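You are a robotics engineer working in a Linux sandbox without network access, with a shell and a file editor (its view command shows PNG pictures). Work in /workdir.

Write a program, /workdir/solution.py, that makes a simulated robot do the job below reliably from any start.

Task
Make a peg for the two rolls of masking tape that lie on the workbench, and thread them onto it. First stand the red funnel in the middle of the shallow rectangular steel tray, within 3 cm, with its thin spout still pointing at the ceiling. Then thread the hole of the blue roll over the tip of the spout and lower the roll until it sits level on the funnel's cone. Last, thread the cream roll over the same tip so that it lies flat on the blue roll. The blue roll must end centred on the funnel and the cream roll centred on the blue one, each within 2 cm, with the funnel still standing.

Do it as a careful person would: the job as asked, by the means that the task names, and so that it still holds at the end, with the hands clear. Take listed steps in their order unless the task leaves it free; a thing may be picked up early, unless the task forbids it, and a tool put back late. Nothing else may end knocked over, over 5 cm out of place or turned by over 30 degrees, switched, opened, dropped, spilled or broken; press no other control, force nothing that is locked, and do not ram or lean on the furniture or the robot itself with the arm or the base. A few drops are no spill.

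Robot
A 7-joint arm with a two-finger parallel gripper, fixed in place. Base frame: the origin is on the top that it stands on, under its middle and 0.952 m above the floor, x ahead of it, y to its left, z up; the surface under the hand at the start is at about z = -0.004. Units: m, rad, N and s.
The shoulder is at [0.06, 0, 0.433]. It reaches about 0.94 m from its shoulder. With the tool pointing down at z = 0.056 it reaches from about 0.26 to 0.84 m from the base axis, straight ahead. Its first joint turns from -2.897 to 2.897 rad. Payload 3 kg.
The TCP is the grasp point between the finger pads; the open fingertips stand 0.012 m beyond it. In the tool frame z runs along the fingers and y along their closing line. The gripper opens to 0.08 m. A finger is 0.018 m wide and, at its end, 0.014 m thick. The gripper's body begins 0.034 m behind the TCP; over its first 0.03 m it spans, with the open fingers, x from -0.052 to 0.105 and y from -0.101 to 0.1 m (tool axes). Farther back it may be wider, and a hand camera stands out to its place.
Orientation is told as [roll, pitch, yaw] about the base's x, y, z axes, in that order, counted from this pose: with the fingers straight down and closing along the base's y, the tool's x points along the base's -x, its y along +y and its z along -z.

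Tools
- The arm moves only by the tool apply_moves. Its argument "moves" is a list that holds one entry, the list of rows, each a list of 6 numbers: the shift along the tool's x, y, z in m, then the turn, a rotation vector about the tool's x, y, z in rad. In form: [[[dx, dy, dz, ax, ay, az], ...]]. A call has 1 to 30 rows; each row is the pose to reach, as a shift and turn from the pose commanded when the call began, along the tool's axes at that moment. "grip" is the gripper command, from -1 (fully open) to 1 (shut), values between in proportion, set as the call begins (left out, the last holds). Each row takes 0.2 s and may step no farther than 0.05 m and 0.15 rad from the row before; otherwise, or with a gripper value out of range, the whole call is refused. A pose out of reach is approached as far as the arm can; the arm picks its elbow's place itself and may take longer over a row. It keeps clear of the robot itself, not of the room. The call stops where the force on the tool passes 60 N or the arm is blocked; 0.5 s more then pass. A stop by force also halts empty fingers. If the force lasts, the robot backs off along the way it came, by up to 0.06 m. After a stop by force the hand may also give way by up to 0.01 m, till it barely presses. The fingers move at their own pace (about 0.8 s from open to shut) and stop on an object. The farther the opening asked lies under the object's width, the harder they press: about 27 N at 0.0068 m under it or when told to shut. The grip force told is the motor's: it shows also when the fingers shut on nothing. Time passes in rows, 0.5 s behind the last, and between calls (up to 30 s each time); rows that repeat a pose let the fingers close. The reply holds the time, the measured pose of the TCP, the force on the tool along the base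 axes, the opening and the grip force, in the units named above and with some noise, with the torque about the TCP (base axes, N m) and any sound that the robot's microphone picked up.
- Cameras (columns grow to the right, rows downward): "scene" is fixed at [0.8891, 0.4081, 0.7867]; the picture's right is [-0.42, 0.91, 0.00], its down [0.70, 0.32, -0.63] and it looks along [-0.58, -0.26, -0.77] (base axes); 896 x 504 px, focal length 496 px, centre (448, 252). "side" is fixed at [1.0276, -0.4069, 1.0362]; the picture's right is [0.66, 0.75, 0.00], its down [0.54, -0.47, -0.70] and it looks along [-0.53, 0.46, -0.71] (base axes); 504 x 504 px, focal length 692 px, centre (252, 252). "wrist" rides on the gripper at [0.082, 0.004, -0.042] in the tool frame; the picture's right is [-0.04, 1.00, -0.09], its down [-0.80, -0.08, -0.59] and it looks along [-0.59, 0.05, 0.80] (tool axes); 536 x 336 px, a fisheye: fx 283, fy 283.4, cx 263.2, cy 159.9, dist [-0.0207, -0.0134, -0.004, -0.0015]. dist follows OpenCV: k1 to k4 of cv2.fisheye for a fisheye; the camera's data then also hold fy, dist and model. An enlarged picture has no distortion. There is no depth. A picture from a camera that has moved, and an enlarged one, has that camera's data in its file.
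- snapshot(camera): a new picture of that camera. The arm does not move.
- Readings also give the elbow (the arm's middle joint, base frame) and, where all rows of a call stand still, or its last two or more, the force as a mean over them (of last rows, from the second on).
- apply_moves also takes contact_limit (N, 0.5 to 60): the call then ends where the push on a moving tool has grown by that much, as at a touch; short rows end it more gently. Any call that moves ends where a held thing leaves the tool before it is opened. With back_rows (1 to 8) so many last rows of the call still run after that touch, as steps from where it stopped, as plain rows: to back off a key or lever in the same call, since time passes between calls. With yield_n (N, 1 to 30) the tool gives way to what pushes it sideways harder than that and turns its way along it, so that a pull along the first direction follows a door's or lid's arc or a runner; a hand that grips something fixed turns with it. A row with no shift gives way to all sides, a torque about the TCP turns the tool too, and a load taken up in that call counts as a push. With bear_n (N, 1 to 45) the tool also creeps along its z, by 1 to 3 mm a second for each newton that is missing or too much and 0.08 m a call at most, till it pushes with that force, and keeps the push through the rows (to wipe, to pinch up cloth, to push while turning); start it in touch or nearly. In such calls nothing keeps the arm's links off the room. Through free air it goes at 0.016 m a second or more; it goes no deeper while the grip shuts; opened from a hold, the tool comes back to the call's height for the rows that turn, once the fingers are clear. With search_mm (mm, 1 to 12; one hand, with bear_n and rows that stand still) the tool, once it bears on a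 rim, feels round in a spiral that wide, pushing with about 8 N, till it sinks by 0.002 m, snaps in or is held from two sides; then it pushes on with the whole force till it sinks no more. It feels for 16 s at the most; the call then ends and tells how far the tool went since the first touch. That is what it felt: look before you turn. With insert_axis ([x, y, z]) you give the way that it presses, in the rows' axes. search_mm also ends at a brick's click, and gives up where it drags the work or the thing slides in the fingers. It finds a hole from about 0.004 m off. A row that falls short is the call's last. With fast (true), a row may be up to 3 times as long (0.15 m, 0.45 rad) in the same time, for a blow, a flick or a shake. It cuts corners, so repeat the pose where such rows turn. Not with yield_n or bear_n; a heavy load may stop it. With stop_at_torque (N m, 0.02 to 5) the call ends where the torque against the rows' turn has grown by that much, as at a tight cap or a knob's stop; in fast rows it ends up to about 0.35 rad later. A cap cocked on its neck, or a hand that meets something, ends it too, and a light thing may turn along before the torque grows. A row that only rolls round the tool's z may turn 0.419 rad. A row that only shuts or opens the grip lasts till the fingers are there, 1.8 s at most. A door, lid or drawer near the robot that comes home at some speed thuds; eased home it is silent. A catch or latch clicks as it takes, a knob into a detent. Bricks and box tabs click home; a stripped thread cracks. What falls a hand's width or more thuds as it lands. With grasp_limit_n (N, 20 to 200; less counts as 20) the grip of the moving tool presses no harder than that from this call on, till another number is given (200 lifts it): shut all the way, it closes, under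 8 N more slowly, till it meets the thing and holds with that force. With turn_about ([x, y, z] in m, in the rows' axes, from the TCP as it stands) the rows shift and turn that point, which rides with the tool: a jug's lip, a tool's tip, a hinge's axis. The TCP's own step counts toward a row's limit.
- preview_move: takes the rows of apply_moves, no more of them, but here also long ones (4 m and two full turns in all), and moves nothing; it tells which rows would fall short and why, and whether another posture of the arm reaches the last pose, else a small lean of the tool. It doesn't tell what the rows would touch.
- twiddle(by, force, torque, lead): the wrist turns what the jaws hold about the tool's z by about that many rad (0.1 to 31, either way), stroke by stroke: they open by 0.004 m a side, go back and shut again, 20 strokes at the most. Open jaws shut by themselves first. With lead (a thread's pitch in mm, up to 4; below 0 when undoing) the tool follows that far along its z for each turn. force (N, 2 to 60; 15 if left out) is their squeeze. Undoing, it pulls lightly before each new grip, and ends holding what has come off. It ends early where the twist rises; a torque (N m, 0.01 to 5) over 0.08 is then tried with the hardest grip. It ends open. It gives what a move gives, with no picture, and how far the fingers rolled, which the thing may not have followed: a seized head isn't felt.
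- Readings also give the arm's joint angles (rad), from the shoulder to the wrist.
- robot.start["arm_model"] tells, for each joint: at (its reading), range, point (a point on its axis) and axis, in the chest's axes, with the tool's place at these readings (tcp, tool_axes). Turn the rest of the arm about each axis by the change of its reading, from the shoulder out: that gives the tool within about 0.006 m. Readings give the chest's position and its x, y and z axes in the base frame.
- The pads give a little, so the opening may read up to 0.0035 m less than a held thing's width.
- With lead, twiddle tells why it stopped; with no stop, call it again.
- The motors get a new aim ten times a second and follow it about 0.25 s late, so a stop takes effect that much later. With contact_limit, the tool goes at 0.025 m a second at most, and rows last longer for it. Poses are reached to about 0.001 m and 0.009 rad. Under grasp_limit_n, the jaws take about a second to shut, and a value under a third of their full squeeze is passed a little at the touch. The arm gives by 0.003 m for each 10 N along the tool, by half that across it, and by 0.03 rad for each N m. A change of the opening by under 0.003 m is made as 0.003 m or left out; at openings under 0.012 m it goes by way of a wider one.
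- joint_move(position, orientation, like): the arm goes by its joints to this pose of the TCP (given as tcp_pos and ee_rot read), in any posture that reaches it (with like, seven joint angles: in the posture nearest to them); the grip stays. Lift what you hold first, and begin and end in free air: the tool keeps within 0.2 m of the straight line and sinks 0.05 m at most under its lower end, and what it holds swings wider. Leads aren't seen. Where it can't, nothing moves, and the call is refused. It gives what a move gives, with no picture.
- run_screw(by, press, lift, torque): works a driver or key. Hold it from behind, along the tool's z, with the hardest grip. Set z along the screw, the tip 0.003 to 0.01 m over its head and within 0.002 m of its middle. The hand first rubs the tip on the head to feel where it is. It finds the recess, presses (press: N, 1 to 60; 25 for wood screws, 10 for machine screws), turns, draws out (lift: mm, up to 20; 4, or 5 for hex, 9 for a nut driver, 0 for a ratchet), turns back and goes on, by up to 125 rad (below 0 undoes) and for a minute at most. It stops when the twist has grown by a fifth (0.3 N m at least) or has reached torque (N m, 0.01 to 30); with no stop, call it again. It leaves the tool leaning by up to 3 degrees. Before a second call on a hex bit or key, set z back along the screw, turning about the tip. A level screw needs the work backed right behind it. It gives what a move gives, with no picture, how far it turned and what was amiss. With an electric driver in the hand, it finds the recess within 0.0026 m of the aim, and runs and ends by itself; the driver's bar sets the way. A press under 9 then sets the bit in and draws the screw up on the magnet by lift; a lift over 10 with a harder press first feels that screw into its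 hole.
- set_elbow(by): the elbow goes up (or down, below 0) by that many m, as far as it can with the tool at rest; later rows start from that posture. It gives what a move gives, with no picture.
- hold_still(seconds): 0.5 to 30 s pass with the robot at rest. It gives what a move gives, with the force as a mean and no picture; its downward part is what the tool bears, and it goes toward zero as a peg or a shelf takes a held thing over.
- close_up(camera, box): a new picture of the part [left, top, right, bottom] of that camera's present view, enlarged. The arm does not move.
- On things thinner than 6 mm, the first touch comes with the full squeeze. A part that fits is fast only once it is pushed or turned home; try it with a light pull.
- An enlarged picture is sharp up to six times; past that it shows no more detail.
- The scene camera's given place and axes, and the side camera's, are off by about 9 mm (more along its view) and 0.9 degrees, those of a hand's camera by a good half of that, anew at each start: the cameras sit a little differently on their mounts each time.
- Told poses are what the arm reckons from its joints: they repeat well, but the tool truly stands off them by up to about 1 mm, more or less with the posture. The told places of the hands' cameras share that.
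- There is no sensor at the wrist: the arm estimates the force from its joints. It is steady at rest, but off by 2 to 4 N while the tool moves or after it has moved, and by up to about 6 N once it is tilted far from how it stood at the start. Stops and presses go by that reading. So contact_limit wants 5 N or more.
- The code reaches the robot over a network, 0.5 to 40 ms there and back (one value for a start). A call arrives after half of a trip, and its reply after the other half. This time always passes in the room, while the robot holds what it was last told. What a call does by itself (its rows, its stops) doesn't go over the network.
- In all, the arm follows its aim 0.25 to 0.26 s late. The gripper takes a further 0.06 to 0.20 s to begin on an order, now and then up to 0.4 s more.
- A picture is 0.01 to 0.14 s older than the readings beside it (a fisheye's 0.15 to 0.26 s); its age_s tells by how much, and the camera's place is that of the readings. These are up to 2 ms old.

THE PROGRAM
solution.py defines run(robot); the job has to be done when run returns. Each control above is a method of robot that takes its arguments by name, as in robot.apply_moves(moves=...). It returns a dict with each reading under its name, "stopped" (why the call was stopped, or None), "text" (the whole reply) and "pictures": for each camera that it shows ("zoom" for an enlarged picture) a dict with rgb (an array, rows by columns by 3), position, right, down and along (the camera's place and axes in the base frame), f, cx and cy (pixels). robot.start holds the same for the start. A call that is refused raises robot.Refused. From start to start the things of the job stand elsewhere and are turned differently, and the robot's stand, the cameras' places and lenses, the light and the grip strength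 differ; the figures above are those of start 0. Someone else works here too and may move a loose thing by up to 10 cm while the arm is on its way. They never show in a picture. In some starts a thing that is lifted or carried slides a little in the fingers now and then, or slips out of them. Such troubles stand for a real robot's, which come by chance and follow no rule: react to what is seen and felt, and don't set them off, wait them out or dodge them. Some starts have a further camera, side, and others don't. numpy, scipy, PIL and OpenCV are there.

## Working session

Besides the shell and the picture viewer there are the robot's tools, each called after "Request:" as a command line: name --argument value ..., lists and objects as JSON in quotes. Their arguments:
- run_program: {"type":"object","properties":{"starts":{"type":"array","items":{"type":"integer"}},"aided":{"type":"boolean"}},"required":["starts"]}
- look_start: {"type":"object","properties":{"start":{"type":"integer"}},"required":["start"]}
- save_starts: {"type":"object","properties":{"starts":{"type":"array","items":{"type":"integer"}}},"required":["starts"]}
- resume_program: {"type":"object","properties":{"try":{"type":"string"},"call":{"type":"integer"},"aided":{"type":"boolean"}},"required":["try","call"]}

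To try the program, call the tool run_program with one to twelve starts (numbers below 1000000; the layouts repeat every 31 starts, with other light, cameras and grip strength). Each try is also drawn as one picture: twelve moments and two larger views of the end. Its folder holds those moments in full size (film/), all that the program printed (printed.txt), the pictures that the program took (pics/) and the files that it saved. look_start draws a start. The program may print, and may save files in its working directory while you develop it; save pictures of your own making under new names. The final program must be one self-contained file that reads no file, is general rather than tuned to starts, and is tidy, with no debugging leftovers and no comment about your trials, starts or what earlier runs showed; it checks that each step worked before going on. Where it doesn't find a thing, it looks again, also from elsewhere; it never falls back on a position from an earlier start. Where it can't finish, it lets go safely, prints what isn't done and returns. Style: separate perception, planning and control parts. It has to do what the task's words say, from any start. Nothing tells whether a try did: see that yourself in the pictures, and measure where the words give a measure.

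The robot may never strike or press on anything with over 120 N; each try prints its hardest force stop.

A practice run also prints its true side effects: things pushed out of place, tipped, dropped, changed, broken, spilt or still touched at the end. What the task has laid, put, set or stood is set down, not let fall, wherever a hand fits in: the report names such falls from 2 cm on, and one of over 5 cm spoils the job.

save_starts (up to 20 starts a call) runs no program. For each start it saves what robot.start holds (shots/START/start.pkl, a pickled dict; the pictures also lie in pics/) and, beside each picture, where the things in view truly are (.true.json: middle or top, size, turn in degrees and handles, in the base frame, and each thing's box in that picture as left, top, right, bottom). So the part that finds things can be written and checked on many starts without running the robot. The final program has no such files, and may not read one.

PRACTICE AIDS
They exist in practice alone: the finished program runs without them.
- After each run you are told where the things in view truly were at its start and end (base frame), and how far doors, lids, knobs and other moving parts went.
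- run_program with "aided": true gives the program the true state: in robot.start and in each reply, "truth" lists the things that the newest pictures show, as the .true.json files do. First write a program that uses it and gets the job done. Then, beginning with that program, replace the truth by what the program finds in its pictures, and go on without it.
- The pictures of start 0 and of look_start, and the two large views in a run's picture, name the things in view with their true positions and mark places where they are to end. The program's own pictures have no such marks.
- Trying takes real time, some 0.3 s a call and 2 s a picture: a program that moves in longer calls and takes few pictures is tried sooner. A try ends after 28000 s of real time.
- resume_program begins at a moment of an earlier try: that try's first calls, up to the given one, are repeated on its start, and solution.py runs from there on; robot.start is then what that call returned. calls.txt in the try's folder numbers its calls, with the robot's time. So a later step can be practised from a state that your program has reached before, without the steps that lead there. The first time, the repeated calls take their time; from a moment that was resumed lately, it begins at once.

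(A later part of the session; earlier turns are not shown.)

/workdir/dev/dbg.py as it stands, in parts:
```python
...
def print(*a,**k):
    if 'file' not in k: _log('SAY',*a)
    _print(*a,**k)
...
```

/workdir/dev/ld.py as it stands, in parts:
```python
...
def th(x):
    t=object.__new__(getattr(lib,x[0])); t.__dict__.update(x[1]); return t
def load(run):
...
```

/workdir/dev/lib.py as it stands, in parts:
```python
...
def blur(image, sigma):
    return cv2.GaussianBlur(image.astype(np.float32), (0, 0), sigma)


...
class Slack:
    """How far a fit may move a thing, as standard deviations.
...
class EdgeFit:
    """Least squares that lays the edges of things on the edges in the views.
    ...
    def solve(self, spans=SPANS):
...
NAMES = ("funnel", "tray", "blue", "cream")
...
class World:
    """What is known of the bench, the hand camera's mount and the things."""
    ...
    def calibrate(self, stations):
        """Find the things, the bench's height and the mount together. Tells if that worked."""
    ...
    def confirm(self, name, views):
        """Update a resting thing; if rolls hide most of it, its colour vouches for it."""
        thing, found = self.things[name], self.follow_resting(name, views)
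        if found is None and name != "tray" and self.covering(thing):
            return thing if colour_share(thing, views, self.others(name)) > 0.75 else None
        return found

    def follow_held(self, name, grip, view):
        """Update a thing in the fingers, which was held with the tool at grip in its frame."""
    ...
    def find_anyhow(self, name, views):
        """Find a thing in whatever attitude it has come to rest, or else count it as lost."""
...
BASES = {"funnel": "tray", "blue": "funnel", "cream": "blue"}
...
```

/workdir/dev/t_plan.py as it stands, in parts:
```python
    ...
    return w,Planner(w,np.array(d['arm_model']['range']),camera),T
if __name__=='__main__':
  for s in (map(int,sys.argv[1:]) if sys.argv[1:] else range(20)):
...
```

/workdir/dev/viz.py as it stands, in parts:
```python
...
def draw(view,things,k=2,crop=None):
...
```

Request:
run_program --starts '[72,73,74,75,76,77,78,79,80,81]'

```text
start 72: the program ran to its end; ended at 270 s after 217 calls; force stops 0; side effects: none; picture: runs/025_start72/film.png
truly, at the start (base frame, m): funnel middle [0.303, 0.138, 0.062], turned 121.0 degrees; drip tray top [0.367, 0.355, 0.0], turned 141.0 degrees; masking tape middle [0.699, 0.489, 0.009], turned -179.0 degrees; masking tape middle [0.561, 0.618, 0.009], turned -67.0 degrees; lid middle [0.788, 0.301, 0.241], turned -119.0 degrees; jointing paste tube middle [0.563, 0.026, 0.01], turned -159.0 degrees; yellow spout middle [0.658, 0.095, 0.002], turned -176.0 degrees; yellow oil can middle [0.693, 0.028, 0.028], turned -36.0 degrees; red screwdriver middle [0.615, -0.004, 0.003], turned 29.0 degrees; oil can trigger middle [0.701, -0.041, 0.051], turned to -0.0 degrees (shut 0.0, open 12.0); motor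 oil bottle middle [0.788, 0.301, 0.122], turned -119.0 degrees; oily rag middle [0.628, -0.025, -0.002], its own corners [[0.642, 0.171, -0.003], [0.386, -0.018, -0.003], [0.716, -0.222, -0.003], [0.843, 0.045, -0.003]], 100% lying open; black pump head middle [0.696, -0.005, 0.023], turned -36.0 degrees; steel drip tray middle [0.367, 0.355, 0.005], turned 141.0 degrees; metal bottle cap middle [0.76, 0.119, 0.005], turned -141.0 degrees; pump outlet middle [0.707, -0.073, 0.031], turned to -0.0 degrees (shut 0.0, open 4.0)
truly, at the end (base frame, m): funnel middle [0.377, 0.358, 0.066], turned 131.0 degrees; drip tray top [0.367, 0.355, 0.0], turned 141.0 degrees; masking tape middle [0.384, 0.35, 0.047], turned 101.0 degrees; masking tape middle [0.383, 0.35, 0.074], turned -141.0 degrees; steel drip tray middle [0.367, 0.355, 0.005], turned 141.0 degrees
truly, parts that move: oil can trigger turns from 0 (shut) to 12 (open) degrees: -0 at the start, -0 to -0 on the way, -0 at the end; pump outlet turns from 0 (shut) to 4 (open) degrees: -0 at the start, -0 to -0 on the way, -0 at the end
Done: both rolls are on the funnel.

start 73: the program ran to its end; ended at 271 s after 214 calls; force stops 0; side effects: none; picture: runs/025_start73/film.png
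truly, at the start (base frame, m): funnel middle [0.469, 0.602, 0.055], turned 12.0 degrees; drip tray top [0.343, 0.296, 0.0], turned -122.0 degrees; masking tape middle [0.129, 0.287, 0.008], turned -55.0 degrees; masking tape middle [0.212, 0.141, 0.008], turned -161.0 degrees; jointing paste tube middle [0.057, 0.529, 0.009], turned 30.0 degrees; yellow spout middle [-0.017, 0.455, 0.002], turned 13.0 degrees; yellow oil can middle [-0.057, 0.51, 0.025], turned 159.0 degrees; red screwdriver middle [0.007, 0.549, 0.002], turned -131.0 degrees; oil can trigger middle [-0.074, 0.569, 0.045], turned to -0.0 degrees (shut 0.0, open 12.0); black pump head middle [-0.064, 0.538, 0.02], turned 159.0 degrees; small screw middle [-0.011, 0.57, 0.0], turned -48.0 degrees; oily rag middle [-0.007, 0.565, -0.001], its own corners [[0.007, 0.391, -0.003], [0.207, 0.592, -0.003], [-0.111, 0.727, -0.003], [-0.186, 0.474, -0.003]], 100% lying open; steel drip tray middle [0.343, 0.296, 0.005], turned -122.0 degrees; metal bottle cap middle [-0.103, 0.421, 0.004], turned 48.0 degrees; pump outlet middle [-0.083, 0.597, 0.028], turned to -0.0 degrees (shut 0.0, open 4.0); crumpled tissue middle [0.08, 0.684, 0.004], its own corners [[0.082, 0.647, -0.002], [0.103, 0.676, -0.002], [0.093, 0.729, -0.002], [0.056, 0.668, -0.002]], 92% lying open
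truly, at the end (base frame, m): funnel middle [0.349, 0.287, 0.059], turned 41.0 degrees; drip tray top [0.343, 0.296, 0.0], turned -123.0 degrees; masking tape middle [0.343, 0.281, 0.042], turned -48.0 degrees; masking tape middle [0.343, 0.28, 0.066], turned -160.0 degrees; steel drip tray middle [0.343, 0.296, 0.005], turned -123.0 degrees
truly, parts that move: oil can trigger turns from 0 (shut) to 12 (open) degrees: -0 at the start, -0 to -0 on the way, -0 at the end; pump outlet turns from 0 (shut) to 4 (open) degrees: -0 at the start, -0 to -0 on the way, -0 at the end
Done: both rolls are on the funnel.

start 74: the program ran to its end; ended at 243 s after 198 calls; force stops 0; side effects: none; picture: runs/025_start74/film.png
truly, at the start (base frame, m): funnel middle [0.287, 0.773, 0.055], turned 77.0 degrees; drip tray top [0.339, 0.558, -0.005], turned 59.0 degrees; masking tape middle [0.255, 0.38, 0.004], turned -8.0 degrees; masking tape middle [0.282, 0.169, 0.004], turned -83.0 degrees; lid middle [0.1, 0.77, 0.248], turned 138.0 degrees; jointing paste tube middle [-0.078, 0.496, 0.005], turned 67.0 degrees; red screwdriver middle [-0.134, 0.479, -0.002], turned -110.0 degrees; oil can trigger middle [-0.217, 0.443, 0.044], turned to -0.0 degrees (shut 0.0, open 12.0); deionised water bottle middle [0.1, 0.77, 0.124], turned 138.0 degrees; small screw middle [-0.164, 0.485, -0.004], turned -11.0 degrees; oily rag middle [-0.157, 0.484, -0.006], its own corners [[-0.029, 0.343, -0.008], [0.009, 0.65, -0.008], [-0.355, 0.554, -0.008], [-0.251, 0.286, -0.008]], 100% lying open; yellow oil can middle [-0.164, 0.403, 0.022], turned -166.0 degrees; crumpled tissue middle [-0.161, 0.645, 0.0], its own corners [[-0.135, 0.614, -0.007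], [-0.136, 0.652, -0.007], [-0.18, 0.692, -0.007], [-0.171, 0.615, -0.007]], 91% lying open; black pump head middle [-0.188, 0.423, 0.017], turned -166.0 degrees; thickest hex key middle [-0.165, 0.644, -0.005], turned 178.0 degrees; yellow spout middle [-0.093, 0.382, -0.003], turned 50.0 degrees
truly, at the end (base frame, m): funnel middle [0.345, 0.567, 0.059], turned 69.0 degrees; drip tray top [0.339, 0.558, -0.005], turned 59.0 degrees; masking tape middle [0.341, 0.558, 0.043], turned -5.0 degrees; masking tape middle [0.342, 0.561, 0.069], turned -65.0 degrees; steel drip tray middle [0.339, 0.558, 0.001], turned 59.0 degrees
truly, parts that move: oil can trigger turns from 0 (shut) to 12 (open) degrees: -0 at the start, -0 to -0 on the way, -0 at the end; pump outlet turns from 0 (shut) to 4 (open) degrees: -0 at the start, -0 to -0 on the way, -0 at the end
Done: both rolls are on the funnel.

start 75: the program ran to its end; ended at 297 s after 232 calls; force stops 0; side effects: none; picture: runs/025_start75/film.png
truly, at the start (base frame, m): funnel middle [0.595, 0.486, 0.066], turned 69.0 degrees; drip tray top [0.524, 0.111, 0.004], turned 136.0 degrees; masking tape middle [0.273, 0.043, 0.013], turned -151.0 degrees; masking tape middle [0.283, -0.209, 0.013], turned 65.0 degrees; steel drip tray middle [0.524, 0.111, 0.009], turned 136.0 degrees
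truly, at the end (base frame, m): funnel middle [0.516, 0.117, 0.071], turned 121.0 degrees; drip tray top [0.524, 0.111, 0.004], turned 136.0 degrees; masking tape middle [0.522, 0.107, 0.052], turned -149.0 degrees; masking tape middle [0.517, 0.107, 0.079], turned 62.0 degrees; steel drip tray middle [0.524, 0.111, 0.009], turned 136.0 degrees
truly, parts that move: bench scale tare button slides from 0 (shut) to 2 (open) mm: -0 at the start, -0 to -0 on the way, -0 at the end
funnel: stopped in row 7: the held thing left the tool; the commanded pose is now the measured one
Done: both rolls are on the funnel.

start 76: the program ran to its end; ended at 242 s after 199 calls; force stops 0; side effects: none; picture: runs/025_start76/film.png
truly, at the start (base frame, m): funnel middle [0.234, 0.158, 0.055], turned 146.0 degrees; drip tray top [0.372, 0.311, -0.001], turned 58.0 degrees; masking tape middle [0.543, 0.407, 0.007], turned -139.0 degrees; masking tape middle [0.46, 0.529, 0.007], turned -71.0 degrees; jointing paste tube middle [0.517, 0.062, 0.008], turned -152.0 degrees; red screwdriver middle [0.568, 0.04, 0.001], turned 37.0 degrees; crumpled tissue middle [0.487, -0.096, 0.003], its own corners [[0.487, -0.058, -0.003], [0.465, -0.086, -0.003], [0.473, -0.141, -0.004], [0.513, -0.08, -0.003]], 91% lying open; oil can trigger middle [0.65, 0.016, 0.045], turned to -0.0 degrees (shut 0.0, open 12.0); thickest hex key middle [0.49, -0.098, -0.001], turned -38.0 degrees; oily rag middle [0.581, 0.022, -0.003], its own corners [[0.574, 0.201, -0.004], [0.361, 0.003, -0.004], [0.681, -0.147, -0.004], [0.768, 0.109, -0.004]], 100% lying open; yellow oil can middle [0.635, 0.077, 0.024], turned -25.0 degrees; black pump head middle [0.64, 0.048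, 0.02], turned -25.0 degrees; thinnest hex key middle [0.568, -0.068, -0.001], turned -46.0 degrees; measuring beaker middle [0.257, -0.013, 0.021], turned -111.0 degrees; pump outlet middle [0.658, -0.013, 0.027], turned to -0.0 degrees (shut 0.0, open 4.0); black cover plate middle [0.44, -0.139, -0.004], turned -134.0 degrees
truly, at the end (base frame, m): funnel middle [0.372, 0.313, 0.059], turned -136.0 degrees; drip tray top [0.372, 0.311, -0.001], turned 58.0 degrees; masking tape middle [0.378, 0.32, 0.042], turned -135.0 degrees; masking tape middle [0.378, 0.318, 0.066], turned -72.0 degrees; steel drip tray middle [0.372, 0.311, 0.004], turned 58.0 degrees
truly, parts that move: oil can trigger turns from 0 (shut) to 12 (open) degrees: -0 at the start, -0 to -0 on the way, -0 at the end; pump outlet turns from 0 (shut) to 4 (open) degrees: -0 at the start, -0 to -0 on the way, -0 at the end
Done: both rolls are on the funnel.

start 77: the program ran to its end; ended at 250 s after 201 calls; force stops 0; side effects: none; picture: runs/025_start77/film.png
truly, at the start (base frame, m): funnel middle [0.425, -0.757, 0.062], turned 33.0 degrees; drip tray top [0.203, -0.568, 0.001], turned -172.0 degrees; masking tape middle [0.031, -0.222, 0.01], turned 124.0 degrees; masking tape middle [-0.161, -0.298, 0.01], turned -144.0 degrees; yellow oil can middle [0.446, -0.211, 0.028], turned 59.0 degrees; oil can trigger middle [0.513, -0.2, 0.051], turned to -0.0 degrees (shut 0.0, open 12.0); yellow spout middle [0.381, -0.248, 0.003], turned -84.0 degrees; metal bottle cap middle [0.353, -0.149, 0.005], turned -48.0 degrees; black pump head middle [0.478, -0.207, 0.023], turned 59.0 degrees; jointing paste tube middle [0.453, -0.34, 0.011], turned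 -67.0 degrees; pump outlet middle [0.545, -0.194, 0.032], turned to -0.0 degrees (shut 0.0, open 4.0); cotton bud middle [0.472, -0.127, 0.001], turned -51.0 degrees; oily rag middle [0.501, -0.274, -0.001], its own corners [[0.307, -0.267, -0.002], [0.504, -0.513, -0.002], [0.693, -0.179, -0.002], [0.423, -0.064, -0.002]], 100% lying open; red screwdriver middle [0.481, -0.287, 0.003], turned 119.0 degrees; black can grip middle [0.306, -0.023, 0.003], turned -68.0 degrees; thinnest hex key middle [0.598, -0.295, 0.0], turned 36.0 degrees
truly, at the end (base frame, m): funnel middle [0.207, -0.565, 0.066], turned 4.0 degrees; drip tray top [0.203, -0.568, 0.001], turned -172.0 degrees; masking tape middle [0.196, -0.566, 0.048], turned 125.0 degrees; masking tape middle [0.198, -0.568, 0.074], turned -156.0 degrees; steel drip tray middle [0.203, -0.568, 0.006], turned -172.0 degrees
truly, parts that move: oil can trigger turns from 0 (shut) to 12 (open) degrees: -0 at the start, -0 to -0 on the way, -0 at the end; pump outlet turns from 0 (shut) to 4 (open) degrees: -0 at the start, -0 to -0 on the way, -0 at the end; bench scale tare button slides from 0 (shut) to 2 (open) mm: -0 at the start, -0 to -0 on the way, -0 at the end
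Done: both rolls are on the funnel.

start 78: the program ran to its end; ended at 330 s after 260 calls; force stops 0; side effects: none; picture: runs/025_start78/film.png
truly, at the start (base frame, m): funnel middle [0.807, 0.083, 0.051], turned 103.0 degrees; drip tray top [0.556, 0.014, -0.004], turned 14.0 degrees; masking tape middle [0.31, 0.135, 0.004], turned -157.0 degrees; masking tape middle [0.27, -0.025, 0.004], turned -24.0 degrees; steel drip tray middle [0.556, 0.014, 0.001], turned 14.0 degrees
truly, at the end (base frame, m): funnel middle [0.554, 0.017, 0.055], turned 25.0 degrees; drip tray top [0.556, 0.014, -0.004], turned 14.0 degrees; masking tape middle [0.545, 0.013, 0.038], turned -155.0 degrees; masking tape middle [0.544, 0.014, 0.062], turned -6.0 degrees; steel drip tray middle [0.556, 0.014, 0.001], turned 14.0 degrees
truly, parts that move: vice screw bar turns from 0 (shut) to 200 (open) degrees: 0 at the start, 0 to 0 on the way, 0 at the end; vice jaw slides from 0 (shut) to 75 (open) mm: 0 at the start, 0 to 0 on the way, 0 at the end; oil can trigger turns from 0 (shut) to 12 (open) degrees: -0 at the start, -0 to -0 on the way, -0 at the end; pump rod slides from 0 (shut) to 3 (open) mm: -0 at the start, -0 to -0 on the way, -0 at the end; pump outlet turns from 0 (shut) to 4 (open) degrees: -0 at the start, -0 to -0 on the way, -0 at the end
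funnel: stopped in row 7: the held thing left the tool; the commanded pose is now the measured one
blue: stopped in row 7: the held thing left the tool; the commanded pose is now the measured one
Done: both rolls are on the funnel.

start 79: the program ran to its end; ended at 360 s after 278 calls; force stops 0; side effects: none; picture: runs/025_start79/film.png
truly, at the start (base frame, m): funnel middle [0.368, -0.69, 0.059], turned -17.0 degrees; drip tray top [0.134, -0.533, 0.0], turned -43.0 degrees; masking tape middle [0.013, -0.328, 0.009], turned 139.0 degrees; masking tape middle [-0.082, -0.196, 0.009], turned 20.0 degrees; steel drip tray middle [0.134, -0.533, 0.005], turned -43.0 degrees
truly, at the end (base frame, m): funnel middle [0.133, -0.523, 0.063], turned -42.0 degrees; drip tray top [0.136, -0.535, 0.0], turned -43.0 degrees; masking tape middle [0.125, -0.516, 0.045], turned 136.0 degrees; masking tape middle [0.123, -0.516, 0.07], turned 18.0 degrees; steel drip tray middle [0.136, -0.535, 0.005], turned -43.0 degrees; measuring beaker middle [0.515, -0.557, 0.02], turned -72.0 degrees
truly, parts that move: bench scale tare button slides from 0 (shut) to 2 (open) mm: -0 at the start, -0 to -0 on the way, -0 at the end
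blue: stopped in row 4: the held thing left the tool; the commanded pose is now the measured one
blue: stopped in row 7: the held thing left the tool; the commanded pose is now the measured one
Done: both rolls are on the funnel.

start 80: the program ran to its end; ended at 276 s after 222 calls; force stops 0; side effects: none; picture: runs/025_start80/film.png
truly, at the start (base frame, m): funnel middle [0.617, 0.393, 0.059], turned 140.0 degrees; drip tray top [0.55, 0.138, -0.004], turned -156.0 degrees; masking tape middle [0.317, 0.169, 0.005], turned -134.0 degrees; masking tape middle [0.257, -0.213, 0.005], turned -40.0 degrees; jointing paste tube middle [0.278, 0.474, 0.006], turned 28.0 degrees; lid middle [0.294, -0.017, 0.146], turned -29.0 degrees; yellow spout middle [0.191, 0.392, -0.002], turned 11.0 degrees; yellow oil can middle [0.147, 0.455, 0.024], turned 153.0 degrees; steel drip tray middle [0.55, 0.138, 0.001], turned -156.0 degrees; red screwdriver middle [0.221, 0.498, -0.001], turned -135.0 degrees; penetrating oil can middle [0.294, -0.017, 0.073], turned -29.0 degrees; oily rag middle [0.206, 0.517, -0.006], its own corners [[0.217, 0.318, -0.007], [0.451, 0.542, -0.007], [0.091, 0.704, -0.007], [-0.001, 0.418, -0.007]], 100% lying open; black pump head middle [0.14, 0.488, 0.019], turned 153.0 degrees; small screw middle [0.201, 0.523, -0.004], turned -49.0 degrees; oil can trigger middle [0.129, 0.523, 0.047], turned to -0.0 degrees (shut 0.0, open 12.0); metal bottle cap middle [0.092, 0.355, 0.001], turned 47.0 degrees
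truly, at the end (base frame, m): funnel middle [0.541, 0.136, 0.063], turned -168.0 degrees; drip tray top [0.551, 0.137, -0.004], turned -156.0 degrees; masking tape middle [0.553, 0.141, 0.045], turned -137.0 degrees; masking tape middle [0.551, 0.139, 0.072], turned -38.0 degrees; lid middle [0.294, -0.017, 0.146], turned -29.0 degrees; steel drip tray middle [0.551, 0.137, 0.001], turned -156.0 degrees
truly, parts that move: oil can trigger turns from 0 (shut) to 12 (open) degrees: -0 at the start, -0 to -0 on the way, -0 at the end; bench scale tare button slides from 0 (shut) to 2 (open) mm: -0 at the start, -0 to -0 on the way, -0 at the end
funnel: it is no longer where it was
Done: both rolls are on the funnel.

start 81: the program ran to its end; ended at 242 s after 194 calls; force stops 0; side effects: none; picture: runs/025_start81/film.png
truly, at the start (base frame, m): funnel middle [0.859, 0.126, 0.06], turned 138.0 degrees; drip tray top [0.601, 0.042, -0.003], turned 103.0 degrees; masking tape middle [0.229, 0.149, 0.006], turned -42.0 degrees; masking tape middle [0.34, -0.033, 0.006], turned 38.0 degrees; steel drip tray middle [0.601, 0.042, 0.002], turned 103.0 degrees
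truly, at the end (base frame, m): funnel middle [0.603, 0.059, 0.064], turned 110.0 degrees; drip tray top [0.601, 0.042, -0.003], turned 103.0 degrees; masking tape middle [0.607, 0.049, 0.045], turned -70.0 degrees; masking tape middle [0.605, 0.046, 0.072], turned 33.0 degrees; lid middle [0.724, 0.285, 0.231], turned 80.0 degrees; steel drip tray middle [0.601, 0.042, 0.002], turned 103.0 degrees
truly, parts that move: vice jaw slides from 0 (shut) to 86 (open) mm: 0 at the start, 0 to 0 on the way, 0 at the end
Done: both rolls are on the funnel.
```

```bash
cd /workdir; for s in 72 73 79; do echo == $s; grep "find_anyhow\|SAY\|plan\|left the" runs/025_start$s/log.txt | grep -v tray | cut -c1-150; done; for r in runs/02[45]_*; do echo -n "$r "; grep "measure" $r/log.txt | awk '{printf "%s %s ", $6,$4}'; grep -h "calibrate" $r/log.txt | awk '{printf "%s %s ", $3,$4}'; grep "END blue\|END cream" $r/log.txt | awk '{printf "%s ", $NF}';  tail -1 $r/log.txt; done
```

```text
== 72
[76] plan funnel 0.6s cost 0.00 head 152->159 lean 58 zmax 0.15 zmid 0.15 q [0.2 0.6 0.  2.5 0.6 1.1 0.1]
[103] plan funnel 0.1s cost 0.00 head 152->159 lean 58 zmax 0.15 zmid 0.15 q [ 0.2  0.4 -0.   2.5  0.6  1.2  0.1]
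[133] find_anyhow v30 q0.95 0.2s funnel [371.4 351.7   2.2] tilt 0.0 
[133] plan blue 0.4s cost 0.52 head -30->-105 lean 50 zmax 0.19 zmid 0.08 q [ 0.8  1.4 -0.1  1.1 -1.1  0.9 -1. ]
[151] plan blue 0.1s cost 0.58 head -30->-105 lean 50 zmax 0.19 zmid 0.08 q [ 0.8  1.2 -0.1  1.2 -1.1  0.9 -1. ]
[185] find_anyhow v37 q0.98 0.1s blue [381.9 349.5  36.3] tilt 5.5 
[185] find_anyhow v37 q0.87 0.1s funnel [384.4 350.6   2.2] tilt 0.0 
[219] find_anyhow v41 q1.00 0.1s blue [383.5 350.7  35.4] tilt 0.4 
[219] find_anyhow v41 q0.87 0.1s funnel [383.5 350.6   2.3] tilt 0.0 
[219] plan cream 0.3s cost 0.34 head -15->-90 lean 50 zmax 0.19 zmid 0.08 q [ 1.   1.3 -0.1  1.1 -1.2  0.8 -0.9]
[238] plan cream 0.1s cost 0.38 head -15->-91 lean 50 zmax 0.19 zmid 0.08 q [ 1.   1.2 -0.1  1.3 -1.2  0.9 -0.9]
[270] find_anyhow v48 q0.95 0.1s cream [383.3 350.3  61.8] tilt 0.1 
[270] find_anyhow v48 q1.00 0.1s blue [383.8 350.5  35.4] tilt 0.1 
[270] find_anyhow v48 q0.86 0.1s funnel [384.  350.3   2.2] tilt 0.0 
[270] SAY Done: both rolls are on the funnel.
== 73
[76] plan funnel 0.6s cost 0.04 head 132->166 lean 45 zmax 0.14 zmid 0.14 q [0.8 1.1 0.  1.3 1.  0.9 0.9]
[101] plan funnel 0.1s cost 0.03 head 133->166 lean 45 zmax 0.14 zmid 0.14 q [0.8 1.  0.  1.4 1.  1.  1. ]
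[131] find_anyhow v30 q0.99 0.1s cream [212.  140.6  -3.3] tilt 0.0 
[131] find_anyhow v30 q0.97 0.2s funnel [338.  293.5   0.7] tilt 0.0 
[131] plan blue 0.3s cost 1.57 head -135->-135 lean 50 zmax 0.17 zmid 0.08 q [ 1.3  0.8 -0.   2.2  0.5  1.   0.1]
[150] plan blue 0.1s cost 1.64 head -135->-135 lean 50 zmax 0.17 zmid 0.09 q [1.2 0.6 0.  2.3 0.4 1.  0.1]
[182] find_anyhow v37 q0.98 0.1s cream [212.1 140.8  -3.3] tilt 0.0 
[182] find_anyhow v37 q0.95 0.1s blue [342.7 282.6  30.5] tilt 9.0 
[182] find_anyhow v37 q0.90 0.1s funnel [342.  279.4   0.5] tilt 0.0 
[219] find_anyhow v41 q0.97 0.1s cream [211.9 140.7  -3.3] tilt 0.0 
[219] find_anyhow v41 q0.99 0.1s blue [342.2 280.8  29.3] tilt 0.2 
[219] find_anyhow v41 q0.88 0.1s funnel [342.3 281.    0.4] tilt 0.0 
[219] plan cream 0.2s cost 1.15 head -165->-180 lean 50 zmax 0.17 zmid 0.12 q [ 0.5  0.7 -0.   2.6  0.2  0.7 -0.1]
[239] plan cream 0.1s cost 0.91 head -164->-165 lean 51 zmax 0.17 zmid 0.13 q [ 0.5  0.5 -0.1  2.6  0.2  0.9 -0. ]
[271] find_anyhow v48 q0.94 0.1s cream [342.8 280.   54.1] tilt 0.4 
[271] find_anyhow v48 q0.97 0.1s blue [342.4 280.8  29.6] tilt 0.4 
[271] find_anyhow v48 q0.84 0.1s funnel [341.7 281.3   0.9] tilt 0.0 
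[271] SAY Done: both rolls are on the funnel.
== 79
[80] plan funnel 0.6s cost 0.01 head -135->-151 lean 45 zmax 0.15 zmid 0.14 q [-1.   1.1  0.   1.3 -1.1  0.9 -1. ]
[104] plan funnel 0.1s cost 0.01 head -135->-151 lean 48 zmax 0.15 zmid 0.14 q [-1.   1.   0.   1.4 -1.1  0.9 -1.1]
[136] find_anyhow v30 q0.96 0.2s funnel [ 129.2 -530.8    1.5] tilt 0.0 
[136] plan blue 0.3s cost 0.64 head 45->45 lean 50 zmax 0.18 zmid 0.08 q [-2.   0.8 -0.   2.3  0.4  1.   0. ]
[152]   #135 apply_moves {} [-0.0227, -0.2992, 0.0605] F [0.3, -1.6, -2.6] w 0.0 43.1 stopped in row 4: the held thing left the tool; the commanded po
[152] SAY blue: stopped in row 4: the held thing left the tool; the commanded pose is now the measured one
[170] find_anyhow v34 q0.98 0.1s cream [ -80.9 -195.8   -2.5] tilt 0.0 
[170] find_anyhow v34 q0.99 0.3s blue [  11.8 -331.1   -2.5] tilt 0.0 
[181] find_anyhow v36 q0.96 0.2s funnel [ 129.  -530.9    1.5] tilt 0.0 
[181] plan blue 0.3s cost 0.64 head 45->45 lean 50 zmax 0.18 zmid 0.08 q [-2.   0.8 -0.   2.2  0.4  1.   0. ]
[199] plan blue 0.1s cost 0.37 head 45->45 lean 51 zmax 0.18 zmid 0.08 q [-1.9  0.6 -0.1  2.3  0.4  1.1  0. ]
[201]   #171 apply_moves {} [0.0333, -0.3955, 0.1413] F [-0.5, 2.6, -1.1] w 0.0 40.8 stopped in row 7: the held thing left the tool; the commanded pos
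[201] SAY blue: stopped in row 7: the held thing left the tool; the commanded pose is now the measured one
[218] find_anyhow v41 q0.99 0.3s blue [   9.2 -391.    -2.5] tilt 0.0 
[218] find_anyhow v41 q0.91 0.2s funnel [ 130.3 -532.8    1.5] tilt 0.0 
[218] plan blue 0.3s cost 0.63 head -0->0 lean 50 zmax 0.18 zmid 0.12 q [-1.9  0.8  0.   2.1  1.1  0.9  0.2]
[239] plan blue 0.1s cost 1.04 head 0->0 lean 50 zmax 0.18 zmid 0.13 q [-1.9  0.7 -0.1  2.2  1.1  1.   0.3]
[272] find_anyhow v48 q0.96 0.2s blue [ 127.3 -518.8   34.5] tilt 8.7 
[272] find_anyhow v48 q0.88 0.3s funnel [ 125.1 -515.6    1.6] tilt 0.0 
[307] find_anyhow v52 q0.99 0.1s blue [ 125.3 -515.7   33.2] tilt 0.7 
[307] find_anyhow v52 q0.88 0.1s funnel [ 125.9 -516.1    1.7] tilt 0.0 
[307] plan cream 0.2s cost 0.65 head 105->90 lean 50 zmax 0.18 zmid 0.08 q [-2.   0.8 -0.   2.4 -0.7  0.8  0. ]
[326] plan cream 0.1s cost 0.42 head 105->105 lean 50 zmax 0.18 zmid 0.08 q [-1.9  0.6 -0.1  2.5 -0.6  0.9 -0.1]
[360] find_anyhow v59 q0.96 0.1s cream [ 123.3 -515.8   58.6] tilt 0.4 
[360] find_anyhow v59 q0.94 0.1s blue [ 125.5 -515.9   33.1] tilt 0.4 
[360] find_anyhow v59 q0.86 0.1s funnel [ 125.7 -516.     2. ] tilt 0.0 
[360] SAY Done: both rolls are on the funnel.
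runs/024_start62 funnel q0.94 tray q0.95 blue q0.98 cream q0.96 True 8 0.4 0.4 [245] real 272s
runs/024_start63 funnel q0.96 tray q0.92 blue q0.98 cream q0.99 True 8 0.9 0.9 [245] real 292s
runs/024_start64 funnel q0.91 tray q0.93 blue q0.93 cream q0.97 True 8 0.3 0.3 [241] real 273s
runs/024_start65 funnel q0.94 tray q0.87 blue q0.99 cream q0.96 True 8 0.4 0.4 [255] real 305s
runs/024_start66 funnel q0.99 tray q0.90 blue q0.95 cream q0.97 True 8 0.4 0.4 [291] real 323s
runs/024_start67 funnel q0.95 tray q0.83 blue q0.93 cream q0.97 True 8 0.5 0.5 [236] real 269s
runs/024_start68 funnel q0.97 tray q0.95 blue q0.96 cream q0.98 True 8 0.4 0.4 [239] real 267s
runs/024_start69 funnel q0.93 tray q0.87 blue q0.93 cream q0.97 True 8 0.4 0.4 [246] real 281s
runs/024_start70 funnel q0.92 tray q0.72 blue q0.91 cream q0.97 True 8 3.3 3.3 [235] real 285s
runs/024_start71 funnel q0.94 tray q0.96 blue q0.98 cream q0.99 True 8 0.4 0.4 [295] real 344s
runs/025_start72 funnel q0.96 tray q0.96 blue q1.00 cream q0.97 True 8 0.1 0.1 [270] real 293s
runs/025_start73 funnel q0.92 tray q0.81 blue q0.91 cream q0.97 True 8 0.4 0.4 [271] real 295s
runs/025_start74 funnel q0.94 tray q0.92 blue q0.97 cream q0.97 True 8 0.8 0.8 [243] real 281s
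runs/025_start75 funnel q0.93 tray q0.66 blue q0.81 cream q0.98 row stopped True 8 0.7 0.7 [297] real 354s
runs/025_start76 funnel q0.94 tray q0.97 blue q0.99 cream q0.97 True 8 0.9 0.9 [242] real 263s
runs/025_start77 funnel q0.96 tray q0.96 blue q0.99 cream q0.99 True 8 0.2 0.2 [250] real 278s
runs/025_start78 funnel q0.95 tray q0.87 blue q0.99 cream q0.97 row stopped row stopped True 8 0.3 0.3 [330] real 345s
runs/025_start79 funnel q0.92 tray q0.99 blue q0.99 cream q0.99 row stopped row stopped True 8 0.4 0.4 [360] real 389s
runs/025_start80 funnel q0.96 tray q0.93 blue q0.94 cream q0.96 True 8 2.9 2.9 [276] real 322s
runs/025_start81 funnel q0.96 tray q0.91 blue q0.93 cream q0.98 True 8 0.5 0.5 [242] real 267s
```

```bash
cd /workdir && head -5 runs/025_start75/log.txt; grep "tray" runs/025_start75/log.txt | cut -c1-100; cat > /tmp/b.py <<'E'
import sys; sys.path.insert(0,'dev')
from ld import *; from viz import draw
rows=[]
for r in ('025_start75','024_start70'):
    d,V,w,P=load(r)
    T=[th(x) for x in d['plans'][0].values()]; t=[x for x in T if x.name=='tray'][0]
    ims=[draw(v,T,2,crop=(t.position,300)) for v in V[0:24:3]]
    rows+= [np.hstack(ims[:4]),np.hstack(ims[4:])]
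    f=EdgeFit([t],[Slack()],V[0:24:3],T).solve(); print(f.agreeing,f.expected)
cv2.imwrite('/tmp/a.png',np.vstack(rows))
E
python /tmp/b.py
```

```text
[80] measure v23 q0.93 0.4s funnel [592.2 475.1   1.5] tilt 0.0 [ 62.1 134.4]
[80] measure v23 q0.66 1.0s tray [524.  109.6   1.5] tilt 0.0 [106.2  73.7  18.6]
[80] measure v23 q0.81 1.7s blue [273.2  42.5   1.5] tilt 0.0 [60.5 40.8 26.8]
[80] measure v23 q0.98 0.2s cream [ 283.5 -209.6    1.5] tilt 0.0 [60.6 40.6 26.8]
[80] calibrate True 8 [-2.9 -5.5  2.8  1.8 -7.5 -2.1] bench 1.5 9.4s
[80] measure v23 q0.66 1.0s tray [524.  109.6   1.5] tilt 0.0 [106.2  73.7  18.6]
[139] follow_resting v30 q0.71 0.4s tray [524.3 109.5   1.5] tilt 0.0 
[139] find_anyhow v30 q0.71 0.4s tray [524.3 109.5   1.5] tilt 0.0 
[163] follow_resting v34 q0.92 0.0s tray [525.1 110.5   1.7] tilt 0.0 
[167] follow_resting v35 q0.98 0.0s tray [524.9 110.6   1.8] tilt 0.0 
[188] follow_resting v37 q0.74 0.3s tray [524.3 109.8   1.9] tilt 0.0 
[188] find_anyhow v37 q0.74 0.4s tray [524.3 109.8   1.9] tilt 0.0 
[244] follow_resting v44 q0.72 0.3s tray [524.1 109.7   1.9] tilt 0.0 
[244] find_anyhow v44 q0.72 0.3s tray [524.1 109.7   1.9] tilt 0.0 
[297] follow_resting v51 q0.75 0.3s tray [523.7 109.8   1.9] tilt 0.0 
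[297] find_anyhow v51 q0.75 0.4s tray [523.7 109.8   1.9] tilt 0.0 
[297] END tray [523.7 109.8   1.9] tilt 0.0
[[20. 11. 77. 77. 60. 60. 31. 13.]] [[80. 13. 80. 80. 80. 80. 65. 50.]]
[[56. 53. 46. 70. 61. 44. 45. 53.]] [[80. 53. 80. 80. 80. 64. 80. 80.]]
```

View /tmp/a.png

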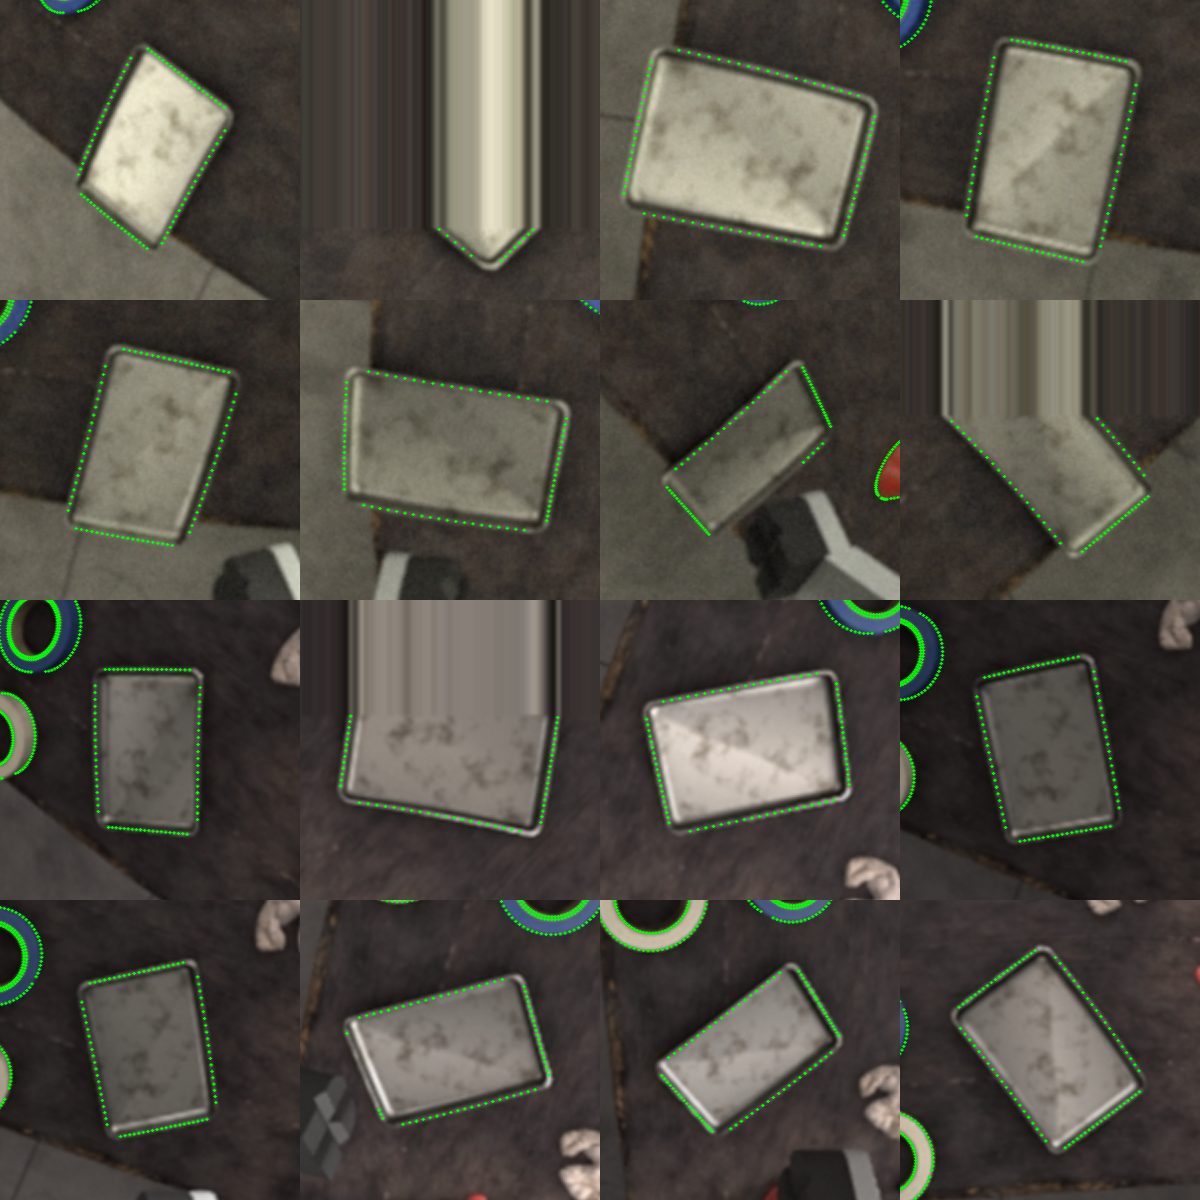

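```bash
cd /workdir && nproc && cat > dev/t_stress.py <<'E'
import sys,os; sys.path.insert(0,'dev')
from ld import *
from multiprocessing import Pool
cv2.setNumThreads(1)
MODES={'blur':(0.8,(1,1,1)),'dark':(0.3,(0.6,0.6,0.6)),'warm':(0.3,(1.15,1,0.85)),'cold':(0.3,(0.87,1,1.15)),'bright':(0.3,(1.45,1.45,1.45))}
def go(a):
    r,m=a; d,V,w0,P=load(r); sg,gain=MODES[m]; rng=np.random.default_rng(0)
    for v in V: v.rgb=np.clip(blur(v.rgb,sg)*np.float32(gain)+rng.normal(0,2,v.rgb.shape),0,255).astype(np.float32)
    T={k:th(x) for k,x in d['plans'][0].items()}
    w=World(); w.map_clutter=lambda s:None
    ok=w.calibrate([[v] for v in V[0:24:3]]); out=[]
    if not ok: return f'{r} {m} NOCAL'
    for n in NAMES:
        if n in w.lost:
            i=NAMES.index(n); f=w.find_anyhow(n,V[6*i:6*i+6:3]); out.append(f'{n} lost->{f is not None}')
        if n in w.things and np.linalg.norm(w.things[n].position-T[n].position)>0.003: out.append(f'{n} off {(w.things[n].position-T[n].position)*1000}')
    for i,v in enumerate(V[24:],24):
        w0.things={k:th(x) for k,x in v.known.items()}; w0.lost=set()
        nxt={k:th(x) for k,x in (V[i+1].known if i+1<len(V) else d['things']).items()}
        def chk(n,f,tag):
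            if f is None: out.append(f'v{i} {tag} {n} None')
            elif np.linalg.norm(f.position-nxt[n].position)>0.003: out.append(f'v{i} {tag} {n} {np.linalg.norm(f.position-nxt[n].position)*1000:.0f}')
        ch=[n for n in ('cream','blue','funnel','tray') if not np.array_equal(nxt[n].pose,w0.things[n].pose)]
        if v.held:
            chk(v.held,w0.follow_held(v.held,v.grip,v),'held')
            if BASES[v.held] in ch: chk(BASES[v.held],w0.confirm(BASES[v.held],[v]),'base')
        elif v.tool[2,3]<0.3:
            for n in ch: chk(n,w0.confirm(n,[v]),'near')
        else:
            for n in ch: chk(n,w0.find_anyhow(n,V[i-1:i+1]),'insp')
    return f'{r} {m} '+'; '.join(out) if out else None
if __name__=='__main__':
    R=[os.path.basename(r) for r in sorted(glob.glob('runs/02[45]_*'))]
    with Pool(os.cpu_count()) as p:
        for s in p.imap(go,[(r,m) for m in sys.argv[1:] or MODES for r in R]):
            if s: print(s[:260],flush=True)
E
OMP_NUM_THREADS=1 OPENBLAS_NUM_THREADS=1 timeout 570 python dev/t_stress.py
```

```text
2
024_start62 blur v28 held funnel 34; v35 held blue 32; v42 held cream 35
024_start63 blur v28 held funnel 36; v35 held blue 33; v42 held cream 36
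024_start64 blur v28 held funnel 36; v35 held blue 34; v42 held cream 34
024_start65 blur v28 held funnel 34; v35 held blue 34; v42 held cream 35
024_start66 blur v28 held funnel 36; v34 base funnel 4; v35 held blue 30; v41 held cream 57; v50 held cream 36
024_start67 blur v28 held funnel 34; v35 held blue 32; v42 held cream 35
024_start68 blur v28 held funnel 35; v35 held blue 33; v35 base funnel 4; v42 held cream 35; v44 insp funnel 9
024_start69 blur v28 held funnel 35; v35 held blue 33; v42 held cream 35; v44 insp tray None
024_start70 blur tray off [-4.132  4.84   0.144]; v28 held funnel 36; v35 held blue 35; v42 held cream 36
024_start71 blur v26 held funnel 37; v35 held funnel 35; v42 held blue 35; v49 held cream 36
025_start72 blur v28 held funnel 35; v35 held blue 35; v46 held cream 36
025_start73 blur tray lost->True; v28 held funnel 36; v35 held blue 34; v46 held cream 35
025_start74 blur v28 held funnel 34; v35 held blue 31; v42 held cream 36
025_start75 blur tray lost->True; v26 held funnel 153; v30 insp tray None; v35 held funnel 35; v37 insp tray None; v42 held blue 34; v49 held cream 36
025_start76 blur v28 held funnel 34; v35 held blue 31; v42 held cream 35
025_start77 blur v28 held funnel 35; v35 held blue 34; v42 held cream 36
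025_start78 blur v25 near funnel 55; v34 held funnel 36; v38 near blue 55; v47 held blue 33; v54 held cream 35
025_start79 blur v28 held funnel 35; v32 near blue 41; v39 held blue 128; v46 held blue 33; v57 held cream 36
025_start80 blur v34 held funnel 34; v41 held blue 35; v48 held cream 31
025_start81 blur v28 held funnel 35; v35 held blue 36; v42 held cream 36
024_start62 dark v28 held funnel 34; v35 held blue 32; v42 held cream 35
024_start63 dark v28 held funnel 36; v35 held blue 33; v42 held cream 36
024_start64 dark v28 held funnel 36; v35 held blue 34; v42 held cream 34
024_start65 dark v28 held funnel 35; v35 held blue 34; v42 held cream 35
024_start66 dark v28 held funnel 36; v34 base funnel 4; v35 held blue 30; v41 held cream 57; v45 insp funnel 4; v50 held cream 36
024_start67 dark v28 held funnel 34; v35 held blue 32; v42 held cream 35
024_start68 dark v28 held funnel 35; v35 held blue 33; v35 base funnel 4; v42 held cream 35; v44 insp funnel 9
024_start69 dark v28 held funnel 35; v35 held blue 33; v42 held cream 35
024_start70 dark v28 held funnel 36; v35 held blue 35; v42 held cream 37
024_start71 dark v26 held funnel 38; v35 held funnel 35; v42 held blue 35; v49 held cream 36
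025_start72 dark v28 held funnel 35; v35 held blue 35; v46 held cream 36
025_start73 dark v28 held funnel 36; v35 held blue 34; v46 held cream 35
025_start74 dark v28 held funnel 34; v35 held blue 31; v42 held cream 36
025_start75 dark v26 held funnel 153; v35 held funnel 35; v42 held blue 34; v49 held cream 36
025_start76 dark v28 held funnel 34; v35 held blue 31; v42 held cream 35
025_start77 dark v28 held funnel 35; v35 held blue 34; v42 held cream 36
025_start78 dark v25 near funnel 55; v34 held funnel 36; v38 near blue 55; v47 held blue 33; v54 held cream 35
025_start79 dark v28 held funnel 36; v32 near blue 41; v39 held blue 128; v46 held blue 33; v57 held cream 36
025_start80 dark v34 held funnel 34; v41 held blue 35; v48 held cream 31
025_start81 dark v28 held funnel 35; v35 held blue 36; v42 held cream 36
024_start62 warm v28 held funnel 34; v34 held blue None; v35 held blue 32; v38 near cream None; v39 near cream None; v40 held cream None; v41 held cream None; v42 held cream None; v42 base blue None; v44 insp cream None; v44 insp blue None; v44 insp funnel 8
024_start63 warm v28 held funnel 36; v30 insp blue None; v35 held blue 33; v38 near cream None; v39 near cream None; v40 held cream None; v41 held cream None; v42 held cream None; v42 base blue None; v44 insp cream None; v44 insp blue None
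024_start64 warm v28 held funnel 36; v35 held blue 34; v42 held cream 34; v42 base blue None
024_start65 warm v28 held funnel 35; v35 held blue 34; v38 near cream None; v39 near cream None; v41 held cream None; v42 held cream None; v44 insp cream None; v44 insp blue None; v44 insp funnel None
024_start66 warm v28 held funnel 36; v34 base funnel 4; v35 held blue 30; v41 held cream 57; v46 near cream None; v47 near cream None; v50 held cream 36; v52 insp cream None; v52 insp blue None; v52 insp funnel 5
024_start67 warm v28 held funnel 34; v35 held blue 32; v42 held cream 35
024_start68 warm tray lost->False; cream off [-82.724 199.364   0.049]; v28 held funnel 35; v33 held blue None; v35 held blue None; v35 base funnel 4; v37 insp blue None; v37 insp funnel 6; v38 near cream None; v39 near cream None; v40 held cream None; v41 hel
024_start69 warm v28 held funnel 35; v35 held blue 33; v42 held cream 35
024_start70 warm v28 held funnel 36; v35 held blue 35; v42 held cream 37; v42 base blue None
024_start71 warm v26 held funnel 37; v35 held funnel 35; v42 held blue 35; v49 held cream 36
025_start72 warm tray lost->False; v28 held funnel 35; v35 held blue 35; v42 near cream None; v43 near cream None; v45 held cream None; v46 held cream None; v46 base blue None
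025_start73 warm v28 held funnel 36; v34 held blue None; v35 held blue 34; v37 insp blue None; v41 insp blue None; v42 near cream None; v43 near cream None; v46 held cream 35; v46 base blue None
025_start74 warm v28 held funnel 34; v35 held blue 31; v42 held cream 36
025_start75 warm tray lost->False; v26 held funnel 153; v35 held funnel 35; v42 held blue 34; v45 near cream None; v46 near cream None; v47 held cream None; v48 held cream None; v49 held cream None
025_start76 warm v28 held funnel 34; v35 held blue 31; v42 held cream 35
025_start77 warm v28 held funnel 35; v35 held blue 34; v37 insp blue None; v38 near cream None; v39 near cream None; v40 held cream None; v41 held cream None; v42 held cream None; v42 base blue None; v44 insp cream None; v44 insp blue None; v44 insp funnel Non
025_start78 warm tray lost->False; v25 near funnel 55; v34 held funnel 36; v38 near blue 55; v47 held blue 33; v54 held cream None; v56 insp cream None; v56 insp blue None
025_start79 warm v28 held funnel 36; v32 near blue 41; v39 held blue 128; v46 held blue 33; v57 held cream 36
025_start80 warm v34 held funnel 35; v41 held blue 35; v48 held cream 31
025_start81 warm tray lost->False; v28 held funnel 36; v35 held blue 36; v37 insp blue None; v38 near cream None; v39 near cream None; v40 held cream None; v41 held cream None; v42 held cream None; v44 insp cream None; v44 insp blue None
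024_start62 cold v28 held funnel 34; v35 held blue 32; v40 held cream None; v41 held cream None; v42 held cream None; v44 insp cream None; v44 insp blue None; v44 insp funnel 8
024_start63 cold v28 held funnel 36; v35 held blue 33; v42 held cream 36
024_start64 cold v28 held funnel 36; v35 held blue 34; v38 near cream None; v39 near cream None; v40 held cream None; v41 held cream None; v42 held cream None; v44 insp cream None; v44 insp blue None
024_start65 cold v28 held funnel 34; v35 held blue 34; v38 near cream None; v42 held cream 35; v44 insp cream None; v44 insp blue None
024_start66 cold v28 held funnel 36; v34 base funnel 4; v35 held blue 30; v38 near cream None; v39 near cream None; v40 held cream None; v41 held cream None; v43 insp cream None; v46 near cream None; v47 near cream None; v48 held cream None; v49 held cream Non
024_start67 cold v28 held funnel 34; v35 held blue 32; v38 near cream None; v39 near cream None; v40 held cream None; v41 held cream None; v42 held cream None; v44 insp cream None; v44 insp blue None; v44 insp funnel 8
024_start68 cold v28 held funnel 34; v35 held blue 33; v35 base funnel 4; v37 insp funnel 4; v42 held cream 35; v44 insp funnel 7
024_start69 cold v28 held funnel 35; v35 held blue 33; v38 near cream None; v39 near cream None; v40 held cream None; v41 held cream None; v42 held cream None; v44 insp cream None; v44 insp blue None; v44 insp tray None
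024_start70 cold v28 held funnel 35; v35 held blue 35; v38 near cream None; v41 held cream None; v42 held cream 37; v44 insp cream None; v44 insp blue None
024_start71 cold v26 held funnel 38; v35 held funnel 35; v42 held blue 35; v45 near cream None; v46 near cream None; v47 held cream None; v48 held cream None; v49 held cream None; v51 insp cream None; v51 insp blue None; v51 insp funnel None
025_start72 cold v28 held funnel 35; v35 held blue 35; v46 held cream 36
025_start73 cold v28 held funnel 36; v35 held blue 34; v45 held cream None; v46 held cream 35
025_start74 cold v28 held funnel 34; v35 held blue 31; v38 near cream None; v39 near cream None; v40 held cream None; v41 held cream None; v42 held cream None; v44 insp cream None; v44 insp blue None
025_start75 cold v26 held funnel 153; v35 held funnel 35; v42 held blue 34; v49 held cream 36
025_start76 cold v28 held funnel 34; v35 held blue 32; v38 near cream None; v39 near cream None; v40 held cream None; v41 held cream None; v42 held cream None; v44 insp cream None; v44 insp blue None
025_start77 cold v28 held funnel 35; v35 held blue 34; v42 held cream 36
025_start78 cold v25 near funnel 55; v34 held funnel 36; v38 near blue 55; v47 held blue 33; v54 held cream 35
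025_start79 cold v28 held funnel 35; v32 near blue 41; v34 insp cream None; v39 held blue 128; v46 held blue 33; v56 held cream None; v57 held cream None; v59 insp cream None; v59 insp blue None; v59 insp funnel 9
025_start80 cold v34 held funnel 34; v41 held blue 35; v44 near cream None; v45 near cream None; v46 held cream None; v47 held cream None; v48 held cream None; v50 insp cream None; v50 insp blue None; v50 insp funnel 9
025_start81 cold v28 held funnel 35; v35 held blue 36; v42 held cream 36
024_start62 bright v28 held funnel 34; v35 held blue 32; v42 held cream 35
024_start63 bright v28 held funnel 36; v35 held blue 33; v42 held cream 36
024_start64 bright v28 held funnel 36; v35 held blue 34; v42 held cream 34
024_start65 bright v28 held funnel 35; v35 held blue 34; v42 held cream 35
024_start66 bright v28 held funnel 36; v34 base funnel 4; v35 held blue 30; v41 held cream 57; v50 held cream 36; v52 insp funnel 4
024_start67 bright v28 held funnel 34; v35 held blue 32; v42 held cream 35
024_start68 bright v28 held funnel 35; v35 held blue 33; v35 base funnel 4; v42 held cream 35; v44 insp funnel 8
024_start69 bright v28 held funnel 35; v35 held blue 33; v42 held cream 35
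024_start70 bright v28 held funnel 36; v35 held blue 35; v42 held cream 37
024_start71 bright v26 held funnel 36; v35 held funnel 35; v42 held blue 35; v49 held cream 36
025_start72 bright v28 held funnel 35; v35 held blue 35; v46 held cream 36
025_start73 bright v28 held funnel 37; v35 held blue 34; v46 held cream 35
025_start74 bright v28 held funnel 34; v35 held blue 31; v42 held cream 36
025_start75 bright v26 held funnel 153; v35 held funnel 35; v42 held blue 34; v49 held cream 36
025_start76 bright v28 held funnel 34; v35 held blue 31; v42 held cream 35
025_start77 bright v28 held funnel 35; v35 held blue 34; v42 held cream 36
025_start78 bright v25 near funnel 55; v34 held funnel 36; v38 near blue 55; v47 held blue 32; v54 held cream 35
025_start79 bright v28 held funnel 35; v32 near blue 41; v39 held blue 128; v46 held blue 33; v57 held cream 36
025_start80 bright v34 held funnel 34; v41 held blue 35; v48 held cream 32
025_start81 bright v28 held funnel 36; v35 held blue 36; v42 held cream 36
```

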